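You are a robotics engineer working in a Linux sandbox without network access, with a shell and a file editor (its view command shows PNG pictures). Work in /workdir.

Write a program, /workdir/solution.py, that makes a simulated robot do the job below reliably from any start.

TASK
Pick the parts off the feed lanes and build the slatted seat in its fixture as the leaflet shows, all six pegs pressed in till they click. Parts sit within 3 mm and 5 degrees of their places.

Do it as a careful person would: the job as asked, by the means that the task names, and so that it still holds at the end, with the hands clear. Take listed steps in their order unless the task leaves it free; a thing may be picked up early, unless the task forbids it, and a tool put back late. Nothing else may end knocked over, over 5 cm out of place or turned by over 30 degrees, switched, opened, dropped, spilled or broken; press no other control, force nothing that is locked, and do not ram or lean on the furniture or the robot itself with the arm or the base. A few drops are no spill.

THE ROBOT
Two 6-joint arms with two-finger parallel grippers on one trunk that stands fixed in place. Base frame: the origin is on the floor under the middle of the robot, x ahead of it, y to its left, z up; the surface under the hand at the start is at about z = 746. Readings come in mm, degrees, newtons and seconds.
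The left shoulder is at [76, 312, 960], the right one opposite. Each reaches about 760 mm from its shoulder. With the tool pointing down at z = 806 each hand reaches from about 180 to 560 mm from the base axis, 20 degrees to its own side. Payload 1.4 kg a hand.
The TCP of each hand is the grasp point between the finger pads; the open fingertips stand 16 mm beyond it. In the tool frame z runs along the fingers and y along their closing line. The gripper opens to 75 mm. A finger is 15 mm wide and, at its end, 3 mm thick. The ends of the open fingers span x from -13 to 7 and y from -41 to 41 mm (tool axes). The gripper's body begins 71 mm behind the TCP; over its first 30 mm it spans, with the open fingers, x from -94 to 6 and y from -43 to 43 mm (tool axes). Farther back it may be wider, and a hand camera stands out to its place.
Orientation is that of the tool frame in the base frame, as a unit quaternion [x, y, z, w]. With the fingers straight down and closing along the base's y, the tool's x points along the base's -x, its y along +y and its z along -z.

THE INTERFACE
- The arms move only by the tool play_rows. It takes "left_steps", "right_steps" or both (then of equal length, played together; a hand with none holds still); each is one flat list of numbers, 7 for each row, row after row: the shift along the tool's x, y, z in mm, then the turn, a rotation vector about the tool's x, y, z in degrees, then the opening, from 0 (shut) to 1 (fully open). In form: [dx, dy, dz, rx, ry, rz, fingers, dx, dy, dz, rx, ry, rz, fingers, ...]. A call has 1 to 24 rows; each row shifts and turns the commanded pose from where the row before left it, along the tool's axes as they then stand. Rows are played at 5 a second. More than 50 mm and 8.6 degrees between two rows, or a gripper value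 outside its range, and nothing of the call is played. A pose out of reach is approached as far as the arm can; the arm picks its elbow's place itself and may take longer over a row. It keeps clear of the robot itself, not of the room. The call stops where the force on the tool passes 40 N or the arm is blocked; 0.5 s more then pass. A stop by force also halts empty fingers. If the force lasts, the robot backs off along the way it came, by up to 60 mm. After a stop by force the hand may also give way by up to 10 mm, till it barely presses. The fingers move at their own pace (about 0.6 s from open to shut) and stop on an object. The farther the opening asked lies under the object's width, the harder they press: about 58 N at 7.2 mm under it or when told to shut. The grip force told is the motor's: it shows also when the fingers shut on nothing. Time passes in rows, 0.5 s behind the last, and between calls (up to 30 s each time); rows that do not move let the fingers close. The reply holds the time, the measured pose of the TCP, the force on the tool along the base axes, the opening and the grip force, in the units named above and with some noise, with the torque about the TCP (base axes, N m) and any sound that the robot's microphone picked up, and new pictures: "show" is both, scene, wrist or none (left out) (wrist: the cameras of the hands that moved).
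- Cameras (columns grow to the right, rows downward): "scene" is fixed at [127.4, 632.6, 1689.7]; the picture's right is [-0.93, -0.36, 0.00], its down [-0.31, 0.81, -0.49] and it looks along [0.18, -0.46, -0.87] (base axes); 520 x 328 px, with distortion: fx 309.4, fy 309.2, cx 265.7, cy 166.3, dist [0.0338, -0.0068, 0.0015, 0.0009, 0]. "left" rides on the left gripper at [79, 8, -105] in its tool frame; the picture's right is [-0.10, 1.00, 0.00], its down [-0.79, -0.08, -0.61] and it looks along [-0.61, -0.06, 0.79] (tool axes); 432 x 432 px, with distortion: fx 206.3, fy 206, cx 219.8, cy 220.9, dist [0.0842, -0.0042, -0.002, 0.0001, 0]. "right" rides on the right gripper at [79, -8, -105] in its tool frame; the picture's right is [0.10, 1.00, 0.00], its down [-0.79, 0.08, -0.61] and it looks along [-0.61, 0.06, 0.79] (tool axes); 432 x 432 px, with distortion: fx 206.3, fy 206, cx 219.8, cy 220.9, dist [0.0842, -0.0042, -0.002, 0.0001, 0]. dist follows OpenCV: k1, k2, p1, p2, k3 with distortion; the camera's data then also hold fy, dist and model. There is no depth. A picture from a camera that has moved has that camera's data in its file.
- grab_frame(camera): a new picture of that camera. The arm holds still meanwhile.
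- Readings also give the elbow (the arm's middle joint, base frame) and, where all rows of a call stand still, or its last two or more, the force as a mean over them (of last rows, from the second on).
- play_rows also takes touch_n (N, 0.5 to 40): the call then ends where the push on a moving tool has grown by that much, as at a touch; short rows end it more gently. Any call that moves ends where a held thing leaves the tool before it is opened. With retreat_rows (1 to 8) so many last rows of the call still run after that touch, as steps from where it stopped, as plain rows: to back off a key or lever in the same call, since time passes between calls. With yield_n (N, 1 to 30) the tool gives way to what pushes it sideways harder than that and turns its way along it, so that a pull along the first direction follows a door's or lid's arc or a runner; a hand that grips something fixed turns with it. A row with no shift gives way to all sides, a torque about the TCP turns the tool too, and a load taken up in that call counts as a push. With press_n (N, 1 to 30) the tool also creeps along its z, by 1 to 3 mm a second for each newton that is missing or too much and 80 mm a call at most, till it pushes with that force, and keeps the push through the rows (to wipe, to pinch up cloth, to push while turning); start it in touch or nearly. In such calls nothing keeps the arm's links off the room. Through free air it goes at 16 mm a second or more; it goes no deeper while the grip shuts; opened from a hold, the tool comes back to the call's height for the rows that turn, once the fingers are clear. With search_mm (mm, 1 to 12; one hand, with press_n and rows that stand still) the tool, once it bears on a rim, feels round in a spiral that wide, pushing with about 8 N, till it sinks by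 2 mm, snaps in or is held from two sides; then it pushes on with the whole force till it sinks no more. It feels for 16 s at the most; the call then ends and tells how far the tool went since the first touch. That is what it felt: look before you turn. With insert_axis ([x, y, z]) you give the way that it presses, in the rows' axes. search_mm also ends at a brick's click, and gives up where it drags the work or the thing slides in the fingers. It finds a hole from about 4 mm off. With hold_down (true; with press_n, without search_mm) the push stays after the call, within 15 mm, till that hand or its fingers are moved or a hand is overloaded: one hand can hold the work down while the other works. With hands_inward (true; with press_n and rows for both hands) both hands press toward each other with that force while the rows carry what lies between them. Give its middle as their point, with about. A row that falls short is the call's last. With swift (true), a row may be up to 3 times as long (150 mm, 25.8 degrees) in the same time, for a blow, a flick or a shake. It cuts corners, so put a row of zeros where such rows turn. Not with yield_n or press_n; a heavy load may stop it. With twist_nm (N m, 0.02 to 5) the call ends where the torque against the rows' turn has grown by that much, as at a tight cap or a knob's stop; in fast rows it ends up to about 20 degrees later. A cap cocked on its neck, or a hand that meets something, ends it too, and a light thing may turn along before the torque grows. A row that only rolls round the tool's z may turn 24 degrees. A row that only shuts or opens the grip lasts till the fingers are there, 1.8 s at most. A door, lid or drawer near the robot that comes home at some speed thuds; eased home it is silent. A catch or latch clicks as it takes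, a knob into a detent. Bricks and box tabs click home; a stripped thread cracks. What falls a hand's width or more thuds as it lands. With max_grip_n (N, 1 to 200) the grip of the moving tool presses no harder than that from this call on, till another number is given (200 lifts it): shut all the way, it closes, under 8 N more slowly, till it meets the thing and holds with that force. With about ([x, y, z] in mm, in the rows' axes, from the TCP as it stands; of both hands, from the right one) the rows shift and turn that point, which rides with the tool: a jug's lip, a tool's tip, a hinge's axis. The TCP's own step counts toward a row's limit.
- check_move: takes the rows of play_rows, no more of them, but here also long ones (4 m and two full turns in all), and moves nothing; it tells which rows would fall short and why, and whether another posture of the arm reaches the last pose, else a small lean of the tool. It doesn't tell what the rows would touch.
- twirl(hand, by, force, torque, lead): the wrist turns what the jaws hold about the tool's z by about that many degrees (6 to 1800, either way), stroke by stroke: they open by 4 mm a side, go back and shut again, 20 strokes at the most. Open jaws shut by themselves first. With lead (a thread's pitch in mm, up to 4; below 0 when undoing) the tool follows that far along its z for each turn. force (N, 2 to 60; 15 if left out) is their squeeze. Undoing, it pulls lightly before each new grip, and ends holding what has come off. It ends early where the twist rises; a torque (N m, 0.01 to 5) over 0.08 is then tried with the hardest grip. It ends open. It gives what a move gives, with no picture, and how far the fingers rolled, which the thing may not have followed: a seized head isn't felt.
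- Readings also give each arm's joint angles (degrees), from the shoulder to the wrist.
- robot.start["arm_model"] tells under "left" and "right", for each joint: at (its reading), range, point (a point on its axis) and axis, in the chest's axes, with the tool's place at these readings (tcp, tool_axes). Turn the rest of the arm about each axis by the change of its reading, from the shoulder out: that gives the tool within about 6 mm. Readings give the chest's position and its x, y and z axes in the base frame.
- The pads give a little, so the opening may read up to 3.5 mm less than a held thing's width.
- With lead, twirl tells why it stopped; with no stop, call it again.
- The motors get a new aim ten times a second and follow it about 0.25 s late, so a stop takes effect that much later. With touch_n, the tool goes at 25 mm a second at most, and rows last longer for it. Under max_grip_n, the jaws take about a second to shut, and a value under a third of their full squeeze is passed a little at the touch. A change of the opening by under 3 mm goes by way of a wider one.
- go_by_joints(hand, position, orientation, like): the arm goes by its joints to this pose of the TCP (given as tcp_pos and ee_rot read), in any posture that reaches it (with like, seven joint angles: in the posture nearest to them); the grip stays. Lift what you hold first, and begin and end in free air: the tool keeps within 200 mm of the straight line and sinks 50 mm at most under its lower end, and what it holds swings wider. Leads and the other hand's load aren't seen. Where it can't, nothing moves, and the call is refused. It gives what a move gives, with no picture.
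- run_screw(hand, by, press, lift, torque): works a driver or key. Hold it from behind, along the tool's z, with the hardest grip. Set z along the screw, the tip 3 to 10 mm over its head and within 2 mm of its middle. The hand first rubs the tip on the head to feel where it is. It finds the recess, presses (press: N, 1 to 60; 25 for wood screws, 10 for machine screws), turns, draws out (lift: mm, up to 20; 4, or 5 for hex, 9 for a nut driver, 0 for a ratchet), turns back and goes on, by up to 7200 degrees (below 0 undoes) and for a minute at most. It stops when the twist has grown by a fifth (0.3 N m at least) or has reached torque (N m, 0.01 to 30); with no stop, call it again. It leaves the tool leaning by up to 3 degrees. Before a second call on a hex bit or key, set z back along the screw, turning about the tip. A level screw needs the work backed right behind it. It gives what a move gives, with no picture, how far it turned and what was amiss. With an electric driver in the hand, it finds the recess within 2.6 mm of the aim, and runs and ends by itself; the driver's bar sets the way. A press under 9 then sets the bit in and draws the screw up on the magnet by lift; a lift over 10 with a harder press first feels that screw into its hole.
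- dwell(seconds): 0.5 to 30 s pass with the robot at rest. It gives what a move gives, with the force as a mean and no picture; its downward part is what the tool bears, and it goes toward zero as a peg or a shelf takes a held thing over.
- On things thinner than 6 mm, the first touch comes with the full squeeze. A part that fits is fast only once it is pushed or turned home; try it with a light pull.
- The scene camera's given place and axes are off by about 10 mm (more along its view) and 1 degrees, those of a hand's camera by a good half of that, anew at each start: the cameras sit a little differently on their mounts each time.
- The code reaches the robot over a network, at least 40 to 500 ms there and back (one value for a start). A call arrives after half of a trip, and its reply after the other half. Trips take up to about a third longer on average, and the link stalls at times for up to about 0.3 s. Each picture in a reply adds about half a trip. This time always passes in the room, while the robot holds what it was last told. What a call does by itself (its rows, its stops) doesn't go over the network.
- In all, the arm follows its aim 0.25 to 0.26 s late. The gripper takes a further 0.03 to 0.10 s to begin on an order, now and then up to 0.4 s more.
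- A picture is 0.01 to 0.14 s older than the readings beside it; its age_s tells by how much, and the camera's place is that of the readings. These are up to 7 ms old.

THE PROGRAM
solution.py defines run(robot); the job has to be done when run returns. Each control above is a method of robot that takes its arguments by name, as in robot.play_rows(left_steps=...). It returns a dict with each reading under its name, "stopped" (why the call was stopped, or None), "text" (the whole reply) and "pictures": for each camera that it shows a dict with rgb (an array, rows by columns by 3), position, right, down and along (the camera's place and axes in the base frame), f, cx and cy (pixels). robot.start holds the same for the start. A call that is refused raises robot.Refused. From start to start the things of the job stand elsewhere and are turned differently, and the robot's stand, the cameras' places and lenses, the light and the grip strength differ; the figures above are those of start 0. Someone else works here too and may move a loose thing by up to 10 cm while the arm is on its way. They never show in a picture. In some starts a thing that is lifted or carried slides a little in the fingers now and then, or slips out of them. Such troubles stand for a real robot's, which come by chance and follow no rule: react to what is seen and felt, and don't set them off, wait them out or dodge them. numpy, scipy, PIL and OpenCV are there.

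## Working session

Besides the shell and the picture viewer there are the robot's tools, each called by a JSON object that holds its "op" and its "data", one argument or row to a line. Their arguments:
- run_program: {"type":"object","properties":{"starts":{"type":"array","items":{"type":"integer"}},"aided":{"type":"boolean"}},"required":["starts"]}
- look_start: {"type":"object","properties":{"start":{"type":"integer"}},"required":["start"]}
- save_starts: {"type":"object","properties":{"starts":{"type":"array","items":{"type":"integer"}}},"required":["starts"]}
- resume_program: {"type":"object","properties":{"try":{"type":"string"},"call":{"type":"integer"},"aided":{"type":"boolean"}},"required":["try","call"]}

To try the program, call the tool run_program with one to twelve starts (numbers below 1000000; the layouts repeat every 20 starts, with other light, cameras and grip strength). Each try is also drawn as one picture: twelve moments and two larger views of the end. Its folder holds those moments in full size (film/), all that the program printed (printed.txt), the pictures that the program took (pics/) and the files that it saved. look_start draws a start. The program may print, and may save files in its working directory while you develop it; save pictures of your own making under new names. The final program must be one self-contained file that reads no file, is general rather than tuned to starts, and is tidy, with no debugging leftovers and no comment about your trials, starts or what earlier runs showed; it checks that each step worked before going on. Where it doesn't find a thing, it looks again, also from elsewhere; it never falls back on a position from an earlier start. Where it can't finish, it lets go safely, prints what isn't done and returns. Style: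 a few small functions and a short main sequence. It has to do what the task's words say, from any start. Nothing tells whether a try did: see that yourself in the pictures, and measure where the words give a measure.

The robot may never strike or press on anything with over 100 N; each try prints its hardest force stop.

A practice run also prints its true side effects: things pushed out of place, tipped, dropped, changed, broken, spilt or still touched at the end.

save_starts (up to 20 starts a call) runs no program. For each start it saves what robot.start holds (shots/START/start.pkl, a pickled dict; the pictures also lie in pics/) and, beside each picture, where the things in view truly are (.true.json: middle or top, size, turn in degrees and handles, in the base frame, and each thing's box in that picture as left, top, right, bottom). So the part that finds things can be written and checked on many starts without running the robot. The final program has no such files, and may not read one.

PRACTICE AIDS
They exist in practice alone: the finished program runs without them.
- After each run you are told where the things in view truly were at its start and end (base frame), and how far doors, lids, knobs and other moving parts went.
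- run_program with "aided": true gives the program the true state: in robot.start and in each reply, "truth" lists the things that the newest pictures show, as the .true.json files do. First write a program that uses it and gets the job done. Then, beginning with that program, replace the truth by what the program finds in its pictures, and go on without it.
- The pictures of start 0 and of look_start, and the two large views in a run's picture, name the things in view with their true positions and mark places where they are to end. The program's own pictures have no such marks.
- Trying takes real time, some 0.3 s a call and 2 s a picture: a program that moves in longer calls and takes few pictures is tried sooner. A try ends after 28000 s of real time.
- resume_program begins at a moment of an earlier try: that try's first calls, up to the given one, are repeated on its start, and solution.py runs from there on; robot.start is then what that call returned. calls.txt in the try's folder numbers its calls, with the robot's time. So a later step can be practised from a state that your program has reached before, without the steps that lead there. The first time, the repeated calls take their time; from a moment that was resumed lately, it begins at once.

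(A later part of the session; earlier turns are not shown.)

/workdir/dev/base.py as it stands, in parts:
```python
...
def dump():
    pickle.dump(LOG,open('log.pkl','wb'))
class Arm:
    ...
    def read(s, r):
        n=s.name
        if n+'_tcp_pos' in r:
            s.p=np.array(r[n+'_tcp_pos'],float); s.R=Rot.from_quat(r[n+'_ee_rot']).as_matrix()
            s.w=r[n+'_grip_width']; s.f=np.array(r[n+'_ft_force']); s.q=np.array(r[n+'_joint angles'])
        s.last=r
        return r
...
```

{"op": "run_program", "data": {
  "starts": [0]
}}

```text
start 0: the program ran to its end; ended at 81 s after 42 calls; force stops 0; side effects: none; picture: runs/004_start0/film.png
truly, at the start (base frame, mm): pale seat slat middle [330.0, 528.0, 791.0], turned 0.0 degrees; brown seat slat middle [330.0, 393.0, 791.0], turned 0.0 degrees; pale seat slat middle [330.0, -209.0, 791.0], turned 0.0 degrees; brown seat slat middle [330.0, -344.0, 791.0], turned 0.0 degrees; pale seat slat middle [330.0, 258.0, 791.0], turned 0.0 degrees; square side rail middle [330.0, 317.0, 789.0], turned 0.0 degrees; square side rail middle [330.0, -150.0, 789.0], turned 0.0 degrees; flat cross rail middle [330.0, 457.0, 788.0], turned 0.0 degrees; flat cross rail middle [330.0, -280.0, 788.0], turned 0.0 degrees; brown peg middle [501.0, 176.0, 762.0], turned 150.0 degrees; brown peg middle [569.0, 284.0, 762.0], turned 46.0 degrees; brown peg middle [542.0, 375.0, 762.0], turned 168.0 degrees; brown peg middle [595.0, -173.0, 762.0], turned -25.0 degrees; brown peg middle [542.0, -138.0, 762.0], turned 94.0 degrees; brown peg middle [555.0, -179.0, 762.0], turned -107.0 degrees; leaflet middle [724.0, 50.0, 873.0], turned -90.0 degrees
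truly, at the end (base frame, mm): pale seat slat middle [330.0, 528.0, 791.0], turned 0.0 degrees; brown seat slat middle [330.0, 393.0, 791.0], turned 0.0 degrees; pale seat slat middle [330.0, -209.0, 791.0], turned 0.0 degrees; brown seat slat middle [330.0, -344.0, 791.0], turned 0.0 degrees; pale seat slat middle [330.0, 258.0, 791.0], turned 0.0 degrees; square side rail middle [330.0, 317.0, 789.0], turned 0.0 degrees; square side rail middle [330.0, -150.0, 789.0], turned 0.0 degrees; flat cross rail middle [330.0, 457.0, 788.0], turned 0.0 degrees; flat cross rail middle [330.0, -280.0, 788.0], turned 0.0 degrees; brown peg middle [501.0, 176.0, 762.0], turned 150.0 degrees; brown peg middle [569.0, 284.0, 762.0], turned 46.0 degrees; brown peg middle [542.0, 375.0, 762.0], turned 168.0 degrees; brown peg middle [595.0, -173.0, 762.0], turned -25.0 degrees; brown peg middle [542.0, -138.0, 762.0], turned 94.0 degrees; brown peg middle [555.0, -179.0, 762.0], turned -107.0 degrees
  0.6 -0.5] f [ 0.3 -0.3 -0.9] q [42.2 18.3  0.  94.2 56.5 99.5 40.7] t 48.8
left cmd [250.  54. 900.] err [ 0.9 -0.2 -2.3] [ 0.1 -0.3 -0.2] f [ 1.5 -0.6  0.1] q [ 46.5  17.3   0.  103.5  59.1  90.3  46.3] t 50.4
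left cmd [400.  54. 880.] err [0.1 2.  2.7] [ 0.2 -0.6  0. ] f [-2.8  0.5 -0.6] q [32.6 43.7  0.  66.4 69.5 90.5 32.6] t 52.2
left cmd [300. 250. 980.] err [ 1.1  2.3 -1.9] [ 0.3 -0.5 -0.1] f [ 0.6 -0.8 -0.4] q [  9.8   3.3   0.  101.6  74.7  90.5   9.7] t 54.6
left cmd [280. 380. 980.] err [-0.5  5.2 -1.4] [ 0.5 -0.1 -0.1] f [ 0.  -0.6  0. ] q [-17.6   0.9   0.  104.   74.9  90.4 -17.8] t 56.4
right cmd [ 330. -350.  930.] err [ 0.1 -1.   2.5] [-0.1  0.2 -0. ] f [ 1.5 -0.7  0. ] q [-10.7  -2.5   0.  117.1  50.8  87.4 -10.3] t 57.8
right cmd [ 250. -350.  900.] err [ 3.4  2.  -0.1] [ 0.5 -0.5 -0.1] f [1.6 0.5 0.3] q [-11.8  -3.8   0.  126.8  56.7  89.6 -11.6] t 59.3
right cmd [ 400. -350.  880.] err [-1.4  0.5 -0.8] [ 0.5 -0.6  0. ] f [-1.5  0.8 -0.8] q [-7.6 27.6  0.  93.1 58.7 89.5 -7.6] t 61.1
right cmd [ 330. -250.  930.] err [1.3 0.  0.6] [0.4 0.4 0.2] f [1.6 0.9 0.9] q [ 10.2  -2.1   0.  117.2  50.4  92.2   9.8] t 62.9
right cmd [ 250. -250.  900.] err [ 2.2 -2.  -0.9] [-0.1 -0.5  0.2] f [1.1 0.3 0.4] q [ 11.7  -4.1   0.  127.2  56.5  90.2  11.5] t 64.5
right cmd [ 400. -250.  880.] err [-1.   1.4 -0.4] [-0.1 -0.3 -0.1] f [-0.9  0.4 -0.9] q [ 7.7 28.   0.  92.6 59.1 90.1  7.8] t 66.3
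right cmd [ 330. -150.  930.] err [-0.4  1.7 -1.3] [ 0.2  0.3 -0.1] f [0.3 0.9 0. ] q [ 29.3   5.6   0.  109.6  51.8  97.   28.5] t 68.2
right cmd [ 250. -150.  900.] err [ 1.  -0.1 -1.1] [-0.2 -0.5  0.2] f [ 0.   1.2 -0.1] q [ 32.8   4.3   0.  118.8  56.7  90.5  32.7] t 69.8
right cmd [ 400. -150.  880.] err [-0.8 -0.1 -1.4] [-0.5 -0.7  0. ] f [-1.1  0.4 -0.2] q [21.6 33.3  0.  84.5 61.7 90.7 21.7] t 71.6
right cmd [330. -20. 930.] err [ 0.6  0.6 -2.7] [-0.2  0.6  0.6] f [0.  0.1 0.9] q [ 46.   24.1   0.   86.2  59.7 100.3  44.5] t 73.4
right cmd [250. -20. 900.] err [ 3.5 -0.3 -0.7] [-0.1 -0.1  0.3] f [1.6 1.  0. ] q [49.7 22.9  0.  95.4 61.7 90.2 49.4] t 75.0
right cmd [400. -20. 880.] err [-1.2  1.3  2.3] [ 0.1 -0.7  0.1] f [-3.  -2.7 -0.9] q [36.5 49.3  0.  56.5 73.5 90.4 36.4] t 76.8
right cmd [ 300. -250.  980.] err [ 2.3 -1.1  2.6] [-0.5 -0.3  0. ] f [2.  0.  0.2] q [ 10.    3.7   0.  100.1  76.   90.6  10. ] t 79.2
right cmd [ 280. -380.  980.] err [-2.   1.4  1.1] [-0.5  0.  -0.1] f [-0.4  0.5 -0.4] q [-16.4   0.2   0.  104.2  75.5  90.5 -16.3] t 80.9
```

```bash
cd /workdir; grep -E "skip|STOP|reach" runs/004_start0/printed.txt; python3 - <<'E'
import pickle,cv2,numpy as np
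L=pickle.load(open('/workdir/runs/004_start0/log.pkl','rb'))
print([t for t,r in L])
up=np.array([134,0,265.]);up/=np.linalg.norm(up)
out=[]
for t,r in L:
    if t!='leaf': continue
    p=list(r['pictures'].values())[0]
    yc=p['position'][1]
    uc=190 if p['position'][2]>940 else 62
    ys=yc-np.arange(-75,75,0.3); us=uc-np.arange(-75,75,0.3)
    Y,U=np.meshgrid(ys,us)
    P=np.array([628,0,740.])+Y[...,None]*[0,1,0]+U[...,None]*up-p['position']
    C=P@np.array([p['right'],p['down'],p['along']]).T
    x,y=C[...,0]/C[...,2],C[...,1]/C[...,2]; r2=x*x+y*y; k=1+p['dist'][0]*r2+p['dist'][1]*r2*r2
    out.append(cv2.remap(p['rgb'][...,::-1].copy(),(x*k*p['f']+p['cx']).astype('f4'),(y*k*p['fy']+p['cy']).astype('f4'),cv2.INTER_CUBIC))
print(len(out))
while len(out)<8: out.append(out[0]*0)
cv2.imwrite('/workdir/v/a.png',np.vstack([np.hstack([out[i] for i in (0,1,5,4)]),np.hstack([out[i] for i in (3,2,6,7)])]))
E
```

```text
skip [706.22518449  94.         981.77871337] 0.7142857142857142
skip [706.22518449 -97.         981.77871337] 1.0
skip [706.22518449   8.         981.77871337] 0.7142857142857142
skip [656.50825488   8.         877.58415737] 0.8571428571428571
['leaf', 'leaf', 'leaf', 'leaf', 'a', 'b', 'c', 'a', 'b', 'c', 'a', 'b', 'c', 'a', 'b', 'c', 'a', 'b', 'c', 'a', 'b', 'c', 'a', 'b', 'c', 'a', 'b', 'c', 'a', 'b', 'c']
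4
```

View /workdir/v/a.png

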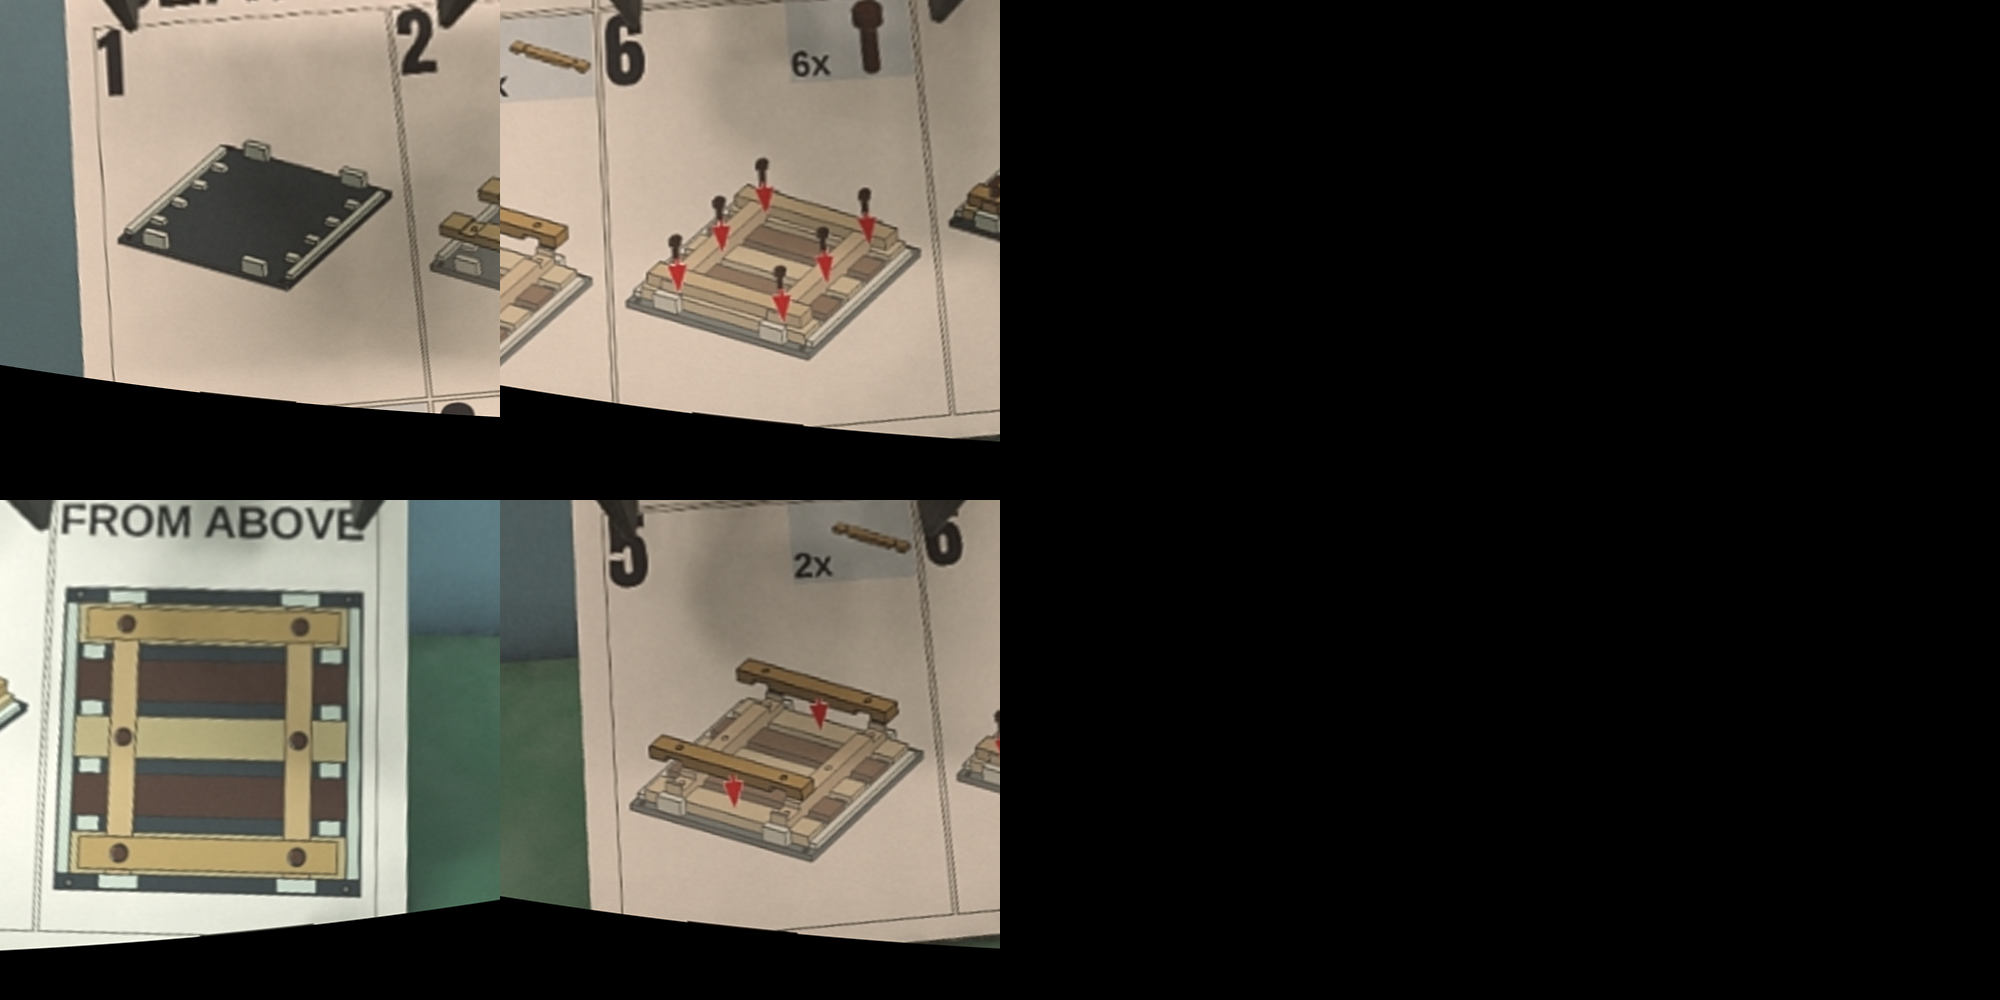

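```bash
cd /workdir; python3 - <<'E'
import pickle,cv2,numpy as np
L=pickle.load(open('/workdir/runs/003_start0/log.pkl','rb'))
up=np.array([134,0,265.]);up/=np.linalg.norm(up)
out=[]
for i,yc in ((7,102),(8,0),(9,-105)):
    p=list(L[i][1]['pictures'].values())[0]
    uc=190
    ys=yc-np.arange(-75,75,0.3); us=uc-np.arange(-75,75,0.3)
    Y,U=np.meshgrid(ys,us)
    P=np.array([628,0,740.])+Y[...,None]*[0,1,0]+U[...,None]*up-p['position']
    C=P@np.array([p['right'],p['down'],p['along']]).T
    x,y=C[...,0]/C[...,2],C[...,1]/C[...,2]; r2=x*x+y*y; k=1+p['dist'][0]*r2+p['dist'][1]*r2*r2
    out.append(cv2.remap(p['rgb'][...,::-1].copy(),(x*k*p['f']+p['cx']).astype('f4'),(y*k*p['fy']+p['cy']).astype('f4'),cv2.INTER_CUBIC))
cv2.imwrite('/workdir/v/a.png',np.hstack(out))
L=pickle.load(open('/workdir/runs/004_start0/log.pkl','rb'))
ims=[list(r['pictures'].values())[0]['rgb'][:290,:,::-1] for t,r in L[4:]]
sel=[0,1,2,3,4,5,6,7,8,15,16,17,18,19,20,21,22,23]
cv2.imwrite('/workdir/v/b.png',cv2.resize(np.vstack([np.hstack([ims[i] for i in sel[k:k+3]]) for k in range(0,18,3)]),None,fx=1.1,fy=1.1))
E
```

```text
(no output)
```

View /workdir/v/a.png

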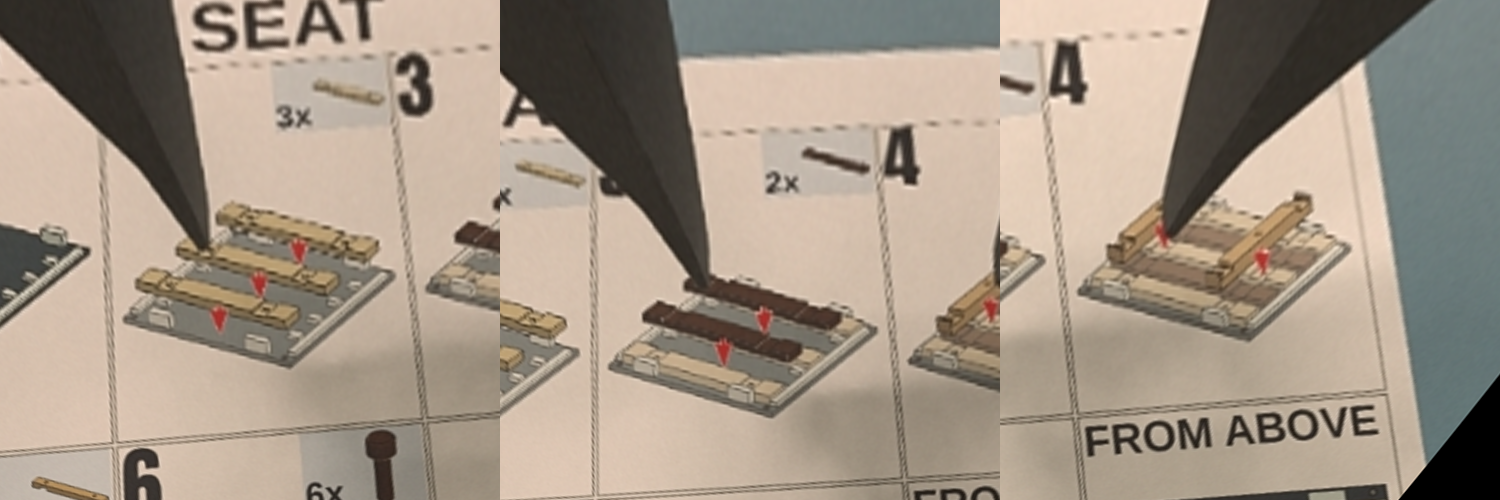

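View /workdir/v/b.png

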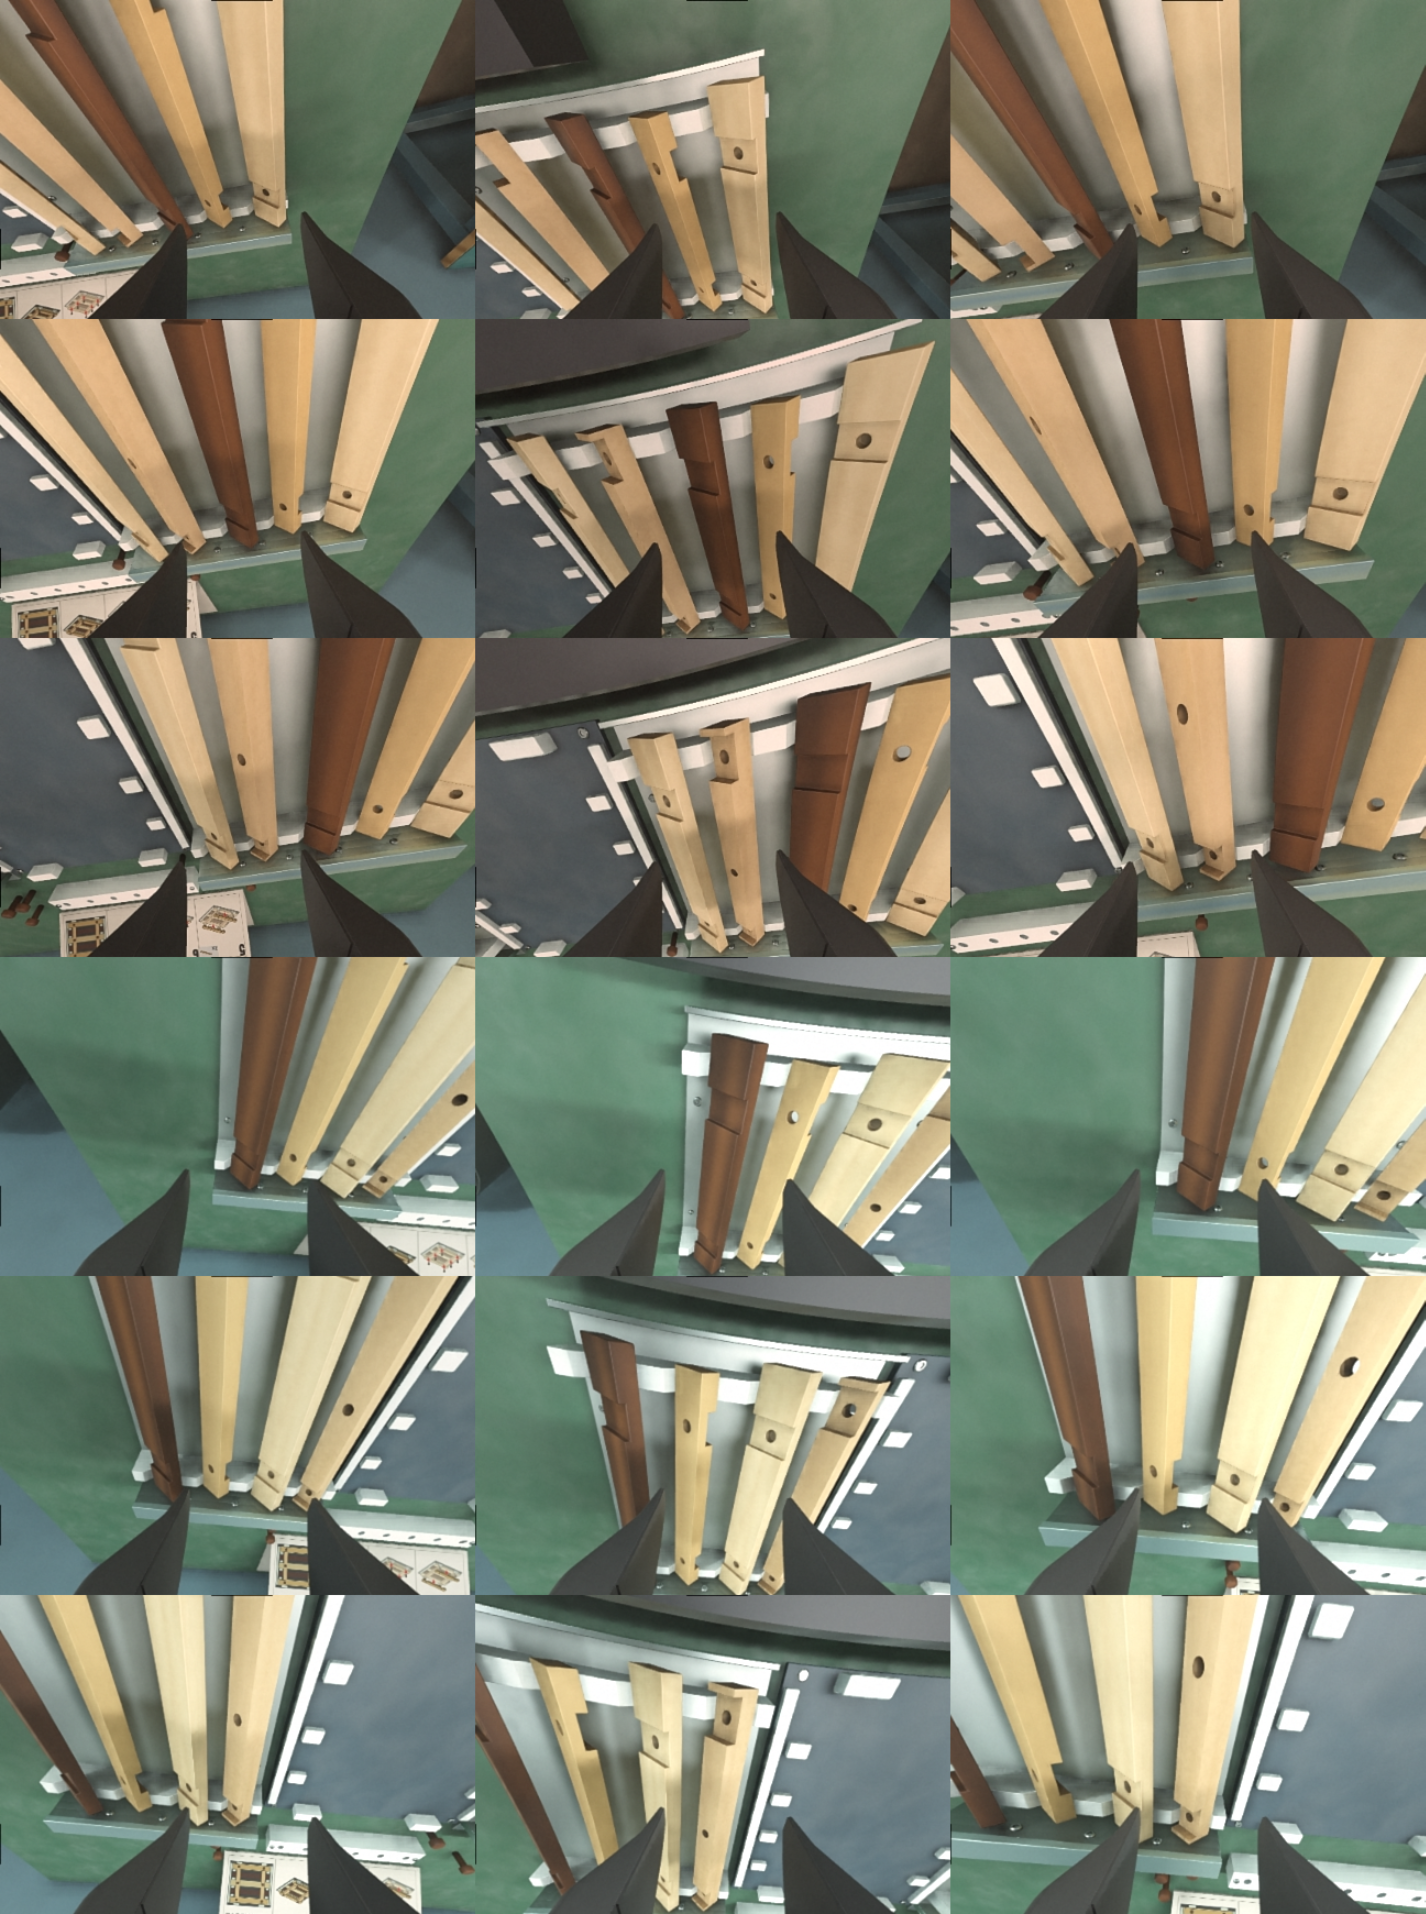

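```bash
cd /workdir; python3 - <<'E'
import pickle,cv2,numpy as np
L=pickle.load(open('/workdir/runs/004_start0/log.pkl','rb'))[4:]
ims=[list(r['pictures'].values())[0]['rgb'][:,:,::-1] for t,r in L]
for i,(t,r) in enumerate(L): print(i,list(r['pictures'].values())[0]['position'],end='; ')
cv2.imwrite('/workdir/v/a.png',cv2.resize(np.vstack([np.hstack([ims[i][:260] for i in k]) for k in ((10,11),(25,26))]),None,fx=2.2,fy=2.2,interpolation=cv2.INTER_CUBIC))
E
```

```text
0 [ 226.1  508.3 1009.9]; 1 [ 171.2  508.7 1001.5]; 2 [317.6 511.4 982.4]; 3 [ 225.1  411.4 1011.4]; 4 [ 172.1  408.5 1004.7]; 5 [317.9 408.6 983.6]; 6 [ 225.2  309.9 1009.7]; 7 [ 172.   309.7 1005.3]; 8 [318.7 308.6 985.9]; 9 [ 226.8  156.3 1008.3]; 10 [ 173.3  157.8 1004.9]; 11 [321.  156.8 986.2]; 12 [ 227.7   63.3 1009.4]; 13 [ 171.4   62.3 1002.2]; 14 [319.7  64.  986.5]; 15 [ 226.1 -358.  1013. ]; 16 [ 172.8 -355.7 1003. ]; 17 [ 317.9 -357.4  982.4]; 18 [ 227.8 -257.9 1011. ]; 19 [ 171.4 -259.2 1002.3]; 20 [ 318.7 -255.3  983.1]; 21 [ 225.8 -155.5 1009. ]; 22 [ 170.5 -157.3 1002.7]; 23 [ 318.5 -156.1  981.6]; 24 [ 227.5  -26.9 1008.5]; 25 [ 173.7  -27.8 1003.1]; 26 [317.5 -26.  985.2]; 
```

View /workdir/v/a.png

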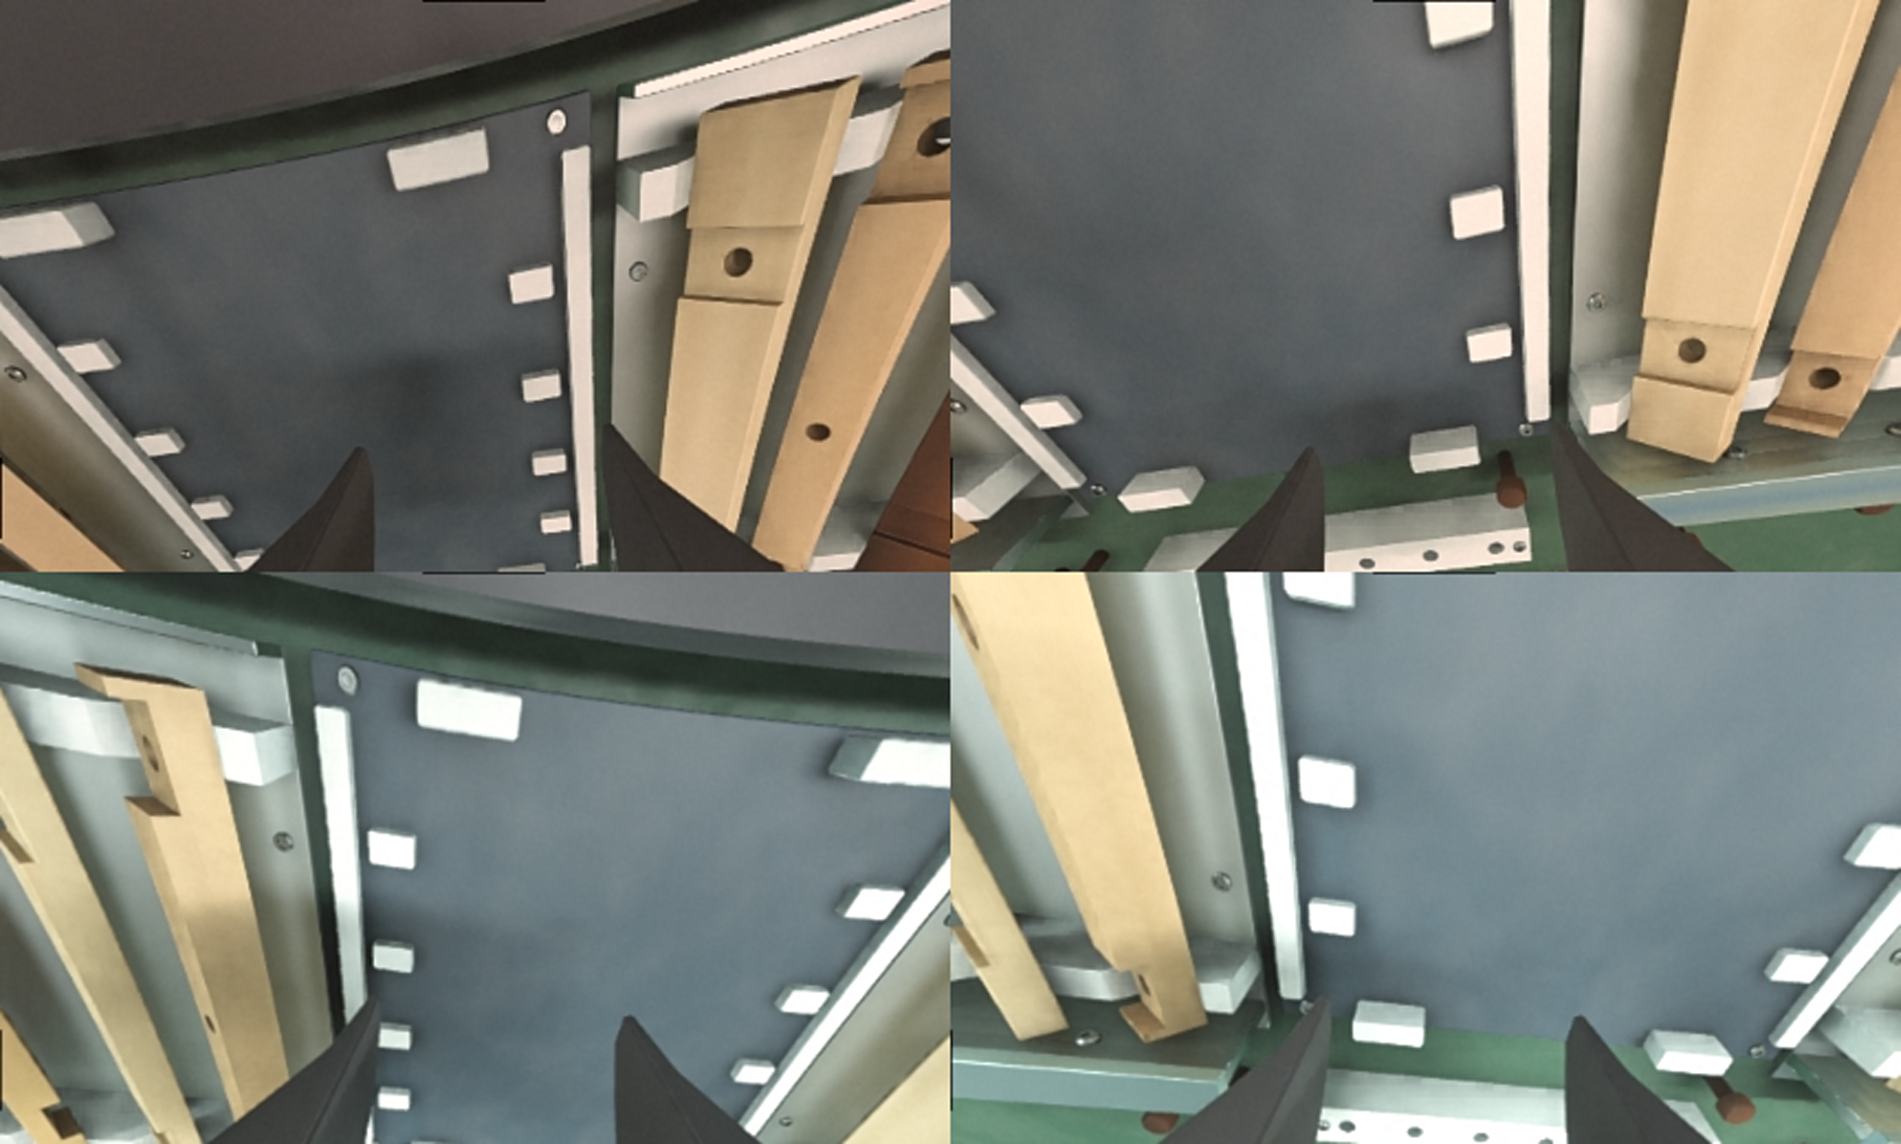

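```bash
cd /workdir; cat > dev/ba.py <<'E'
import numpy as np, cv2, pickle
from scipy.spatial.transform import Rotation as Rot
from scipy.ndimage import map_coordinates
def T(R=np.eye(3),p=(0,0,0)):
    M=np.eye(4); M[:3,:3]=R; M[:3,3]=p; return M
def ex(v): return T(Rot.from_rotvec(np.radians(v[3:6])).as_matrix(),v[:3])
def lg(M): return np.r_[M[:3,3],np.degrees(Rot.from_matrix(M[:3,:3]).as_rotvec())]
def ap(M,P): return P@M[:3,:3].T+M[:3,3]
inv=np.linalg.inv
def ortho(R): return Rot.from_matrix(R).as_matrix()
class View:
    def __init__(s,r,name):
        p=r['pictures'][name]; s.name=name; s.r=r; s.pic=p
        s.rgb=p['rgb']; s.im=cv2.GaussianBlur(p['rgb'].astype('f4'),(0,0),0.6)
        s.read=T(ortho(np.array([p['right'],p['down'],p['along']]).T),p['position']); s.pose=s.read.copy()
        s.mask=np.ones(s.rgb.shape[:2],np.uint8)
        if name!='scene':
            s.tool=T(Rot.from_quat(r[name+'_ee_rot']).as_matrix(),r[name+'_tcp_pos']); s.q=np.delete(r[name+'_joint angles'],2); s.w=r[name+'_grip_width']
    def proj(s,C):
        p=s.pic; z=np.maximum(C[...,2],1); x,y=C[...,0]/z,C[...,1]/z; r2=np.minimum(x*x+y*y,4); k1,k2,p1,p2=p['dist'][:4]
        k=1+k1*r2+k2*r2*r2
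        return np.stack([(x*k+2*p1*x*y+p2*(r2+2*x*x))*p['f']+p['cx'],(y*k+p1*(r2+2*y*y)+2*p2*x*y)*p['fy']+p['cy']],-1)
    def ray(s,uv):
        p=s.pic; K=np.array([[p['f'],0,p['cx']],[0,p['fy'],p['cy']],[0,0,1]])
        xy=cv2.undistortPointsIter(np.array(uv,float).reshape(-1,1,2),K,np.array(p['dist'],float),None,None,(3,30,1e-6))[:,0]
        return np.c_[xy,np.ones(len(xy))]
    def px(s,P): return s.proj(ap(inv(s.pose),np.array(P,float)))
    def on_plane(s,uv,z):
        d=s.ray(uv)@s.pose[:3,:3].T; o=s.pose[:3,3]; return o+d*((z-o[2])/d[:,2:])
def inside(boxes,P): return ((P[:,None]>boxes[:,0])&(P[:,None]<boxes[:,1])).all(2).any(1)
def blocked(boxes,o,P):
    d=P-o; d=np.where(abs(d)<1e-6,1e-6,d)
    a=(boxes[:,0]-o)/d[:,None]; b=(boxes[:,1]-o)/d[:,None]
    lo=np.minimum(a,b).max(2); hi=np.maximum(a,b).min(2)
    return ((lo<hi)&(hi>0)&(lo<1-0.8/np.linalg.norm(d,axis=1)[:,None])).any(1)
class Body:
    def __init__(s,fn,par,step=5):
        s.fn=fn; boxes,holes=fn(par); B=[];W=[];N1=[];N2=[];TA=[];I=np.eye(3)
        for bi,b in enumerate(boxes):
            for a in range(3):
                u,v=(a+1)%3,(a+2)%3; Ln=b[1,a]-b[0,a]; n=int(max(0,round((Ln-3)/step+0.3)))
                if n==0: continue
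                for i in (0,1):
                    for j in (0,1):
                        w=np.zeros((n,3)); w[:,a]=(1.5+(np.arange(n)+.5)/n*(Ln-3))/Ln; w[:,u]=i; w[:,v]=j
                        P=b[0]+w*(b[1]-b[0]); n1,n2=I[u]*(2*i-1),I[v]*(2*j-1)
                        ok=~(inside(boxes,P+.1*(n1-n2))|inside(boxes,P+.1*(n2-n1))|inside(boxes,P+.1*(n1+n2)))
                        k=ok.sum(); B+=[bi]*k; W+=list(w[ok]); N1+=[n1]*k; N2+=[n2]*k; TA+=[I[a]]*k
        s.B,s.W=np.array(B),np.array(W); s.ang=np.arange(12)*np.pi/6
        for h in holes:
            for t in s.ang: N1.append(I[2]); N2.append(I[2]); TA.append([-np.sin(t),np.cos(t),0])
        s.n1,s.n2,s.tan=np.array(N1),np.array(N2),np.array(TA,float); s.set(par)
    def points(s,par):
        boxes,holes=s.fn(par); P=boxes[s.B,0]+s.W*(boxes[s.B,1]-boxes[s.B,0])
        return np.vstack([P]+[np.c_[h[0]+h[3]*np.cos(s.ang),h[1]+h[3]*np.sin(s.ang),np.full(12,h[2])] for h in holes])
    def set(s,par): s.boxes=s.fn(par)[0]; s.pts=s.points(par)
def box(x0,x1,y0,y1,z0,z1): return [[min(x0,x1),min(y0,y1),z0],[max(x0,x1),max(y0,y1),z1]]
PAR=dict(pitch=58,sx=14,sy0=117,sy1=137,sh=10,by0=141,by1=151,bx=137,bh=10,ex0=138,ex1=150,ey0=70,ey1=110,eh=24,
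  sL=140,sW=21,sH=9,gx=90,gw=14,gd=4,sr=5.5,rL=137,rW=13.5,rH=14,rx=116,rw=16.5,rd=12,rr=5.5,cL=131,cW=16,cH=9.5,cx=90,cw=14,cd=8,cr=5.5)
def fixture(p):
    b=[]
    for sg in (-1,1):
        for k in (-1.5,-.5,.5,1.5): b.append(box(k*p['pitch']-p['sx']/2,k*p['pitch']+p['sx']/2,sg*p['sy0'],sg*p['sy1'],0,p['sh']))
        b.append(box(-p['bx'],p['bx'],sg*p['by0'],sg*p['by1'],0,p['bh']))
        for s2 in (-1,1): b.append(box(sg*p['ex0'],sg*p['ex1'],s2*p['ey0'],s2*p['ey1'],0,p['eh']))
    return np.array(b,float),[]
def notched(L,W,H,x,w,d,up):
    b=[box(-L,-x-w,-W,W,-H,H),box(-x+w,x-w,-W,W,-H,H),box(x+w,L,-W,W,-H,H)]
    for sg in (-1,1): b.append(box(sg*x-w,sg*x+w,-W,W,*((-H,H-d) if up else (d-H,H))))
    return np.array(b,float)
def brown(p): return notched(p['sL'],p['sW'],p['sH'],p['gx'],p['gw'],p['gd'],1),[]
def pale(p): return brown(p)[0],[(sg*p['gx'],0,p['sH']-p['gd'],p['sr']) for sg in (-1,1)]
def side(p): return notched(p['rL'],p['rW'],p['rH'],p['rx'],p['rw'],p['rd'],1),[(sg*p['rx'],0,p['rH']-p['rd'],p['rr']) for sg in (-1,1)]+[(0,0,p['rH'],p['rr'])]
def cross(p): return notched(p['cL'],p['cW'],p['cH'],p['cx'],p['cw'],p['cd'],0),[(sg*p['cx'],0,p['cH'],p['cr']) for sg in (-1,1)]
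def visible(v,things,k):
    b,M=things[k]; C=inv(v.pose)@M; o=inv(C)[:3,3]; d=o-b.pts; d/=np.linalg.norm(d,axis=1)[:,None]
    a1,a2=(b.n1*d).sum(1),(b.n2*d).sum(1); Pc=ap(C,b.pts); uv=v.proj(Pc); h,w=v.mask.shape
    ok=(np.maximum(a1,a2)>.08)&(Pc[:,2]>15)&(uv[:,0]>4)&(uv[:,0]<w-5)&(uv[:,1]>4)&(uv[:,1]<h-5)
    i=np.flatnonzero(ok); i=i[v.mask[uv[i,1].astype(int),uv[i,0].astype(int)]>0]
    for b2,M2 in things:
        X=inv(M2)@M; i=i[~blocked(b2.boxes,ap(X,o),ap(X,b.pts[i]))]
    t=v.proj(ap(C,b.pts[i]+b.tan[i]*.5))-uv[i]; tl=np.linalg.norm(t,axis=1); t/=tl[:,None]+1e-9; n=np.c_[t[:,1],-t[:,0]]
    out=v.proj(ap(C,b.pts[i]+.3*(b.n1[i]+b.n2[i])))-uv[i]; n*=np.where((out*n).sum(1)<0,-1,1)[:,None]
    sil=np.minimum(a1,a2)[i]<0
    good=(tl>.1)&(sil|(np.minimum(a1,a2)[i]>.15))
    return i[good],uv[i][good],n[good],sil[good]
def profiles(v,uv,n,R):
    s=np.arange(-R-.5,R+.6,.5); t=np.c_[-n[:,1],n[:,0]]; acc=0
    for k in (-1,0,1):
        Q=(uv[:,None]+n[:,None]*s[:,None]+t[:,None]*k).astype('f4'); acc=acc+cv2.remap(v.im,Q[...,0],Q[...,1],cv2.INTER_LINEAR,borderMode=cv2.BORDER_REPLICATE)/3
    return s[1:-1],acc[:,2:]-acc[:,:-2]
def peaks(s,g,sig,thr=4):
    pk=(g[:,1:-1]>=g[:,:-2])&(g[:,1:-1]>g[:,2:])&(g[:,1:-1]>thr)
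    sc=pk*np.sqrt(np.abs(g[:,1:-1]))*np.exp(-.5*(s[1:-1]/sig)**2); j=sc.argmax(1)+1; r=np.arange(len(g))
    a,b,c=g[r,j-1],g[r,j],g[r,j+1]
    return s[j]+.25*(a-c)/np.minimum(a-2*b+c,-1e-6),np.where(sc.max(1)>0,b,0)
def grip_mask(v):
    m=np.ones((432,432),np.uint8)
    pl=np.array([(175,195),(150,215),(55,305),(55,432),(432,432),(432,320),(395,290),(285,185),(268,185),(272,260),(280,298),(176,305)])
    if v.name=='right': pl=np.array([(175,185),(155,187),(20,320),(20,432),(432,432),(432,320),(300,198),(272,195),(272,305),(165,300)])
    cv2.fillPoly(m,[pl.astype(np.int32)],0); v.mask=cv2.erode(m,np.ones((5,5)))
def draw(v,things,sc=2):
    im=cv2.resize(v.rgb[...,::-1],None,fx=sc,fy=sc,interpolation=cv2.INTER_CUBIC)
    for k in range(len(things)):
        i,uv,n,sil=visible(v,things,k)
        for p,s_ in zip(uv,sil): cv2.circle(im,tuple((((p+.5)*sc-.5)*16).astype(int)),14,(0,0,255) if s_ else (255,100,0),-1,cv2.LINE_AA,4)
    return im
def measure(v,things,k,sig):
    i,uv,n,sil=visible(v,things,k)
    if len(i)<3: return i[:0],uv[:0],n[:0],np.zeros(0)
    s,g=profiles(v,uv,n,int(2.5*sig+1.5))
    if k==0: g=np.where(sil[:,None],np.maximum(-g.mean(2),0),0)
    else: g=np.sqrt((g*g).mean(2))
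    d,st=peaks(s,g,sig,12 if k==0 else 4); ok=st>0
    return i[ok],(uv+n*d[:,None])[ok],n[ok],(np.minimum(st,25)/25*np.where(sil,1,.6))[ok]
E
cat > dev/ba1.py <<'E'
from ba import *
import sys
Rx=Rot.from_euler('x',45,degrees=True).as_matrix()
def world(par,X0=330):
    B={f.__name__:Body(f,par) for f in (fixture,pale,brown,side,cross)}
    th=[[B['fixture'],T(p=(X0,54,746))]]
    for n,y,z in (('pale',528,791),('cross',457,788),('brown',393,791),('side',317,789.4),('pale',258,791),('side',-150,789.4),('pale',-209,791),('cross',-280,788),('brown',-344,791)): th.append([B[n],T(Rx,(X0,y,z))])
    return B,th
def coarse(v,th,span=7,stepd=.7):
    U=[];N=[];PC=[]
    for k in range(len(th)):
        i,uv,n,sil=visible(v,th,k); PC.append(ap(inv(v.pose)@th[k][1],th[k][0].pts[i[sil]])); N.append(n[sil])
    PC=np.vstack(PC)[::2];N=np.vstack(N)[::2]
    im=cv2.GaussianBlur(v.im,(0,0),1.5); gx,gy=cv2.Sobel(im,-1,1,0)/8,cv2.Sobel(im,-1,0,1)/8
    a=np.arange(-span,span+.1,stepd); G=np.array(np.meshgrid(a,a,np.arange(-6,6.1,1.2))).reshape(3,-1).T; best=[]
    for g in np.array_split(G,20):
        Q=v.proj(np.einsum('pi,gij->gpj',PC,Rot.from_rotvec(np.radians(g)).as_matrix())).astype('f4')
        e=cv2.remap(gx,Q[...,0],Q[...,1],1)*N[:,0:1]+cv2.remap(gy,Q[...,0],Q[...,1],1)*N[:,1:2]
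        best.append(np.sqrt(np.sqrt((e*e).mean(2))).mean(1))
    v.pose=v.pose@ex(np.r_[0,0,0,G[np.concatenate(best).argmax()]])
def fit_view(v,th,sigs=(4,3,3,2,2,1.5,1,1)):
    for sig in sigs:
        M=[measure(v,th,k,sig) for k in range(len(th))]
        P=np.vstack([ap(th[k][1],th[k][0].pts[m[0]]) for k,m in enumerate(M)]); Z,N,W=[np.concatenate([m[j] for m in M]) for j in (1,2,3)]
        for it in range(3):
            f=lambda x:((v.proj(ap(inv(v.pose@ex(x)),P))-Z)*N).sum(1)
            r=f(np.zeros(6)); J=np.array([(f(e*.01)-r)/.01 for e in np.eye(6)]).T; w=W/(1+(r/(sig*.6))**2)
            v.pose=v.pose@ex(-np.linalg.solve(J.T@(J*w[:,None])+np.eye(6)*.01,J.T@(w*r)))
    return np.median(abs(r)),len(r)
if __name__=='__main__':
    L=pickle.load(open('/workdir/runs/004_start0/log.pkl','rb'))[4:]
    V=[View(r,list(r['pictures'])[0]) for t,r in L]
    B,th=world(PAR)
    for j,v in enumerate(V):
        grip_mask(v); coarse(v,th); q=fit_view(v,th)
        print(j,v.name,np.round(q,2),(v.pose[:3,3]-v.read[:3,3]).round(1),lg(v.pose@inv(v.read))[3:].round(1))
    pickle.dump([v.pose for v in V],open('/workdir/dev/poses.pkl','wb'))
    cv2.imwrite('/workdir/v/a.png',np.vstack([np.hstack([draw(V[i],th)[:520] for i in k]) for k in ((10,7),(25,20))]))
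E
cd dev; time python3 ba1.py
```

```text
0 left [4.7e-01 5.6e+02] [-3.3  8.2  2.8] [ 2.1 -1.9 -4.7]
1 left [3.90e-01 6.81e+02] [-4.   6.8  1.2] [ 1.2 -2.2 -4.6]
2 left [3.90e-01 4.31e+02] [-2.4 11.5 -1.2] [-0.1 -2.1 -4.7]
3 left [4.80e-01 7.33e+02] [-4.   7.3  0.8] [ 1.9 -2.1 -4.4]
4 left [4.40e-01 8.05e+02] [-3.8  6.5 -0.8] [ 0.5 -2.4 -4.7]
5 left [4.20e-01 5.03e+02] [-3.6  7.1 -0.6] [ 0.4 -2.2 -4.5]
6 left [6.60e-01 7.52e+02] [-4.4  2.6 -4.2] [ 2.2 -2.6 -4.2]
7 left [5.00e-01 9.15e+02] [-3.7  5.6 -1.4] [ 0.2 -2.2 -4.5]
8 left [  0.56 525.  ] [-6.1  2.  -5.2] [ 1.5 -3.1 -4.2]
9 left [5.90e-01 6.09e+02] [-5.8  7.5 -4.8] [ 0.7 -2.2 -4.5]
10 left [5.80e-01 6.38e+02] [-6.2  7.7 -5.4] [-0.5 -2.2 -4.6]
11 left [  0.63 357.  ] [-4.2  7.5 -5.5] [-0.3 -2.3 -4.9]
12 left [  0.58 510.  ] [-5.6 14.8 -5.3] [-0.7 -1.6 -4.8]
13 left [  0.99 483.  ] [-1.2 -0.4  1.9] [ 0.1 -0.4 -4.3]
14 left [2.30e-01 2.55e+02] [-4.5 10.  -5.2] [-0.8 -1.7 -4.7]
15 right [3.9e-01 5.3e+02] [ 3.1 -8.3  4.2] [-0.5 -0.3  1.5]
16 right [3.40e-01 5.24e+02] [ 2.1 -7.8  1.4] [-0.  -1.   1.6]
17 right [2.70e-01 3.41e+02] [-0.4 -6.7  2.1] [-0.5 -1.3  1.1]
18 right [3.50e-01 6.92e+02] [ 1.  -3.9  1.8] [-1.  -0.8  1.2]
19 right [3.50e-01 7.32e+02] [ 1.8 -5.2  0.4] [-0.5 -1.   1.2]
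20 right [3.9e-01 5.3e+02] [ 1.4 -4.9  0.2] [-0.5 -0.9  1.5]
21 right [4.70e-01 6.67e+02] [-0.3 -5.7  0.5] [-0.4 -0.8  1.4]
22 right [5.1e-01 7.9e+02] [ 2.9 -5.7  0.3] [-0.  -0.5  1.2]
23 right [  0.52 491.  ] [-0.6 -8.3  1.8] [ 0.6 -1.   1.5]
24 right [4.20e-01 4.69e+02] [-0.3 -4.9 -0.6] [-0.4 -0.5  1.4]
25 right [3.70e-01 4.58e+02] [ 1.1 -5.4 -2.5] [-0.1 -0.7  1.2]
26 right [  0.67 306.  ] [2.5 8.1 1.8] [-1.8  0.3  0.5]
real	0m9.122s
user	0m8.592s
sys	0m0.584s
```

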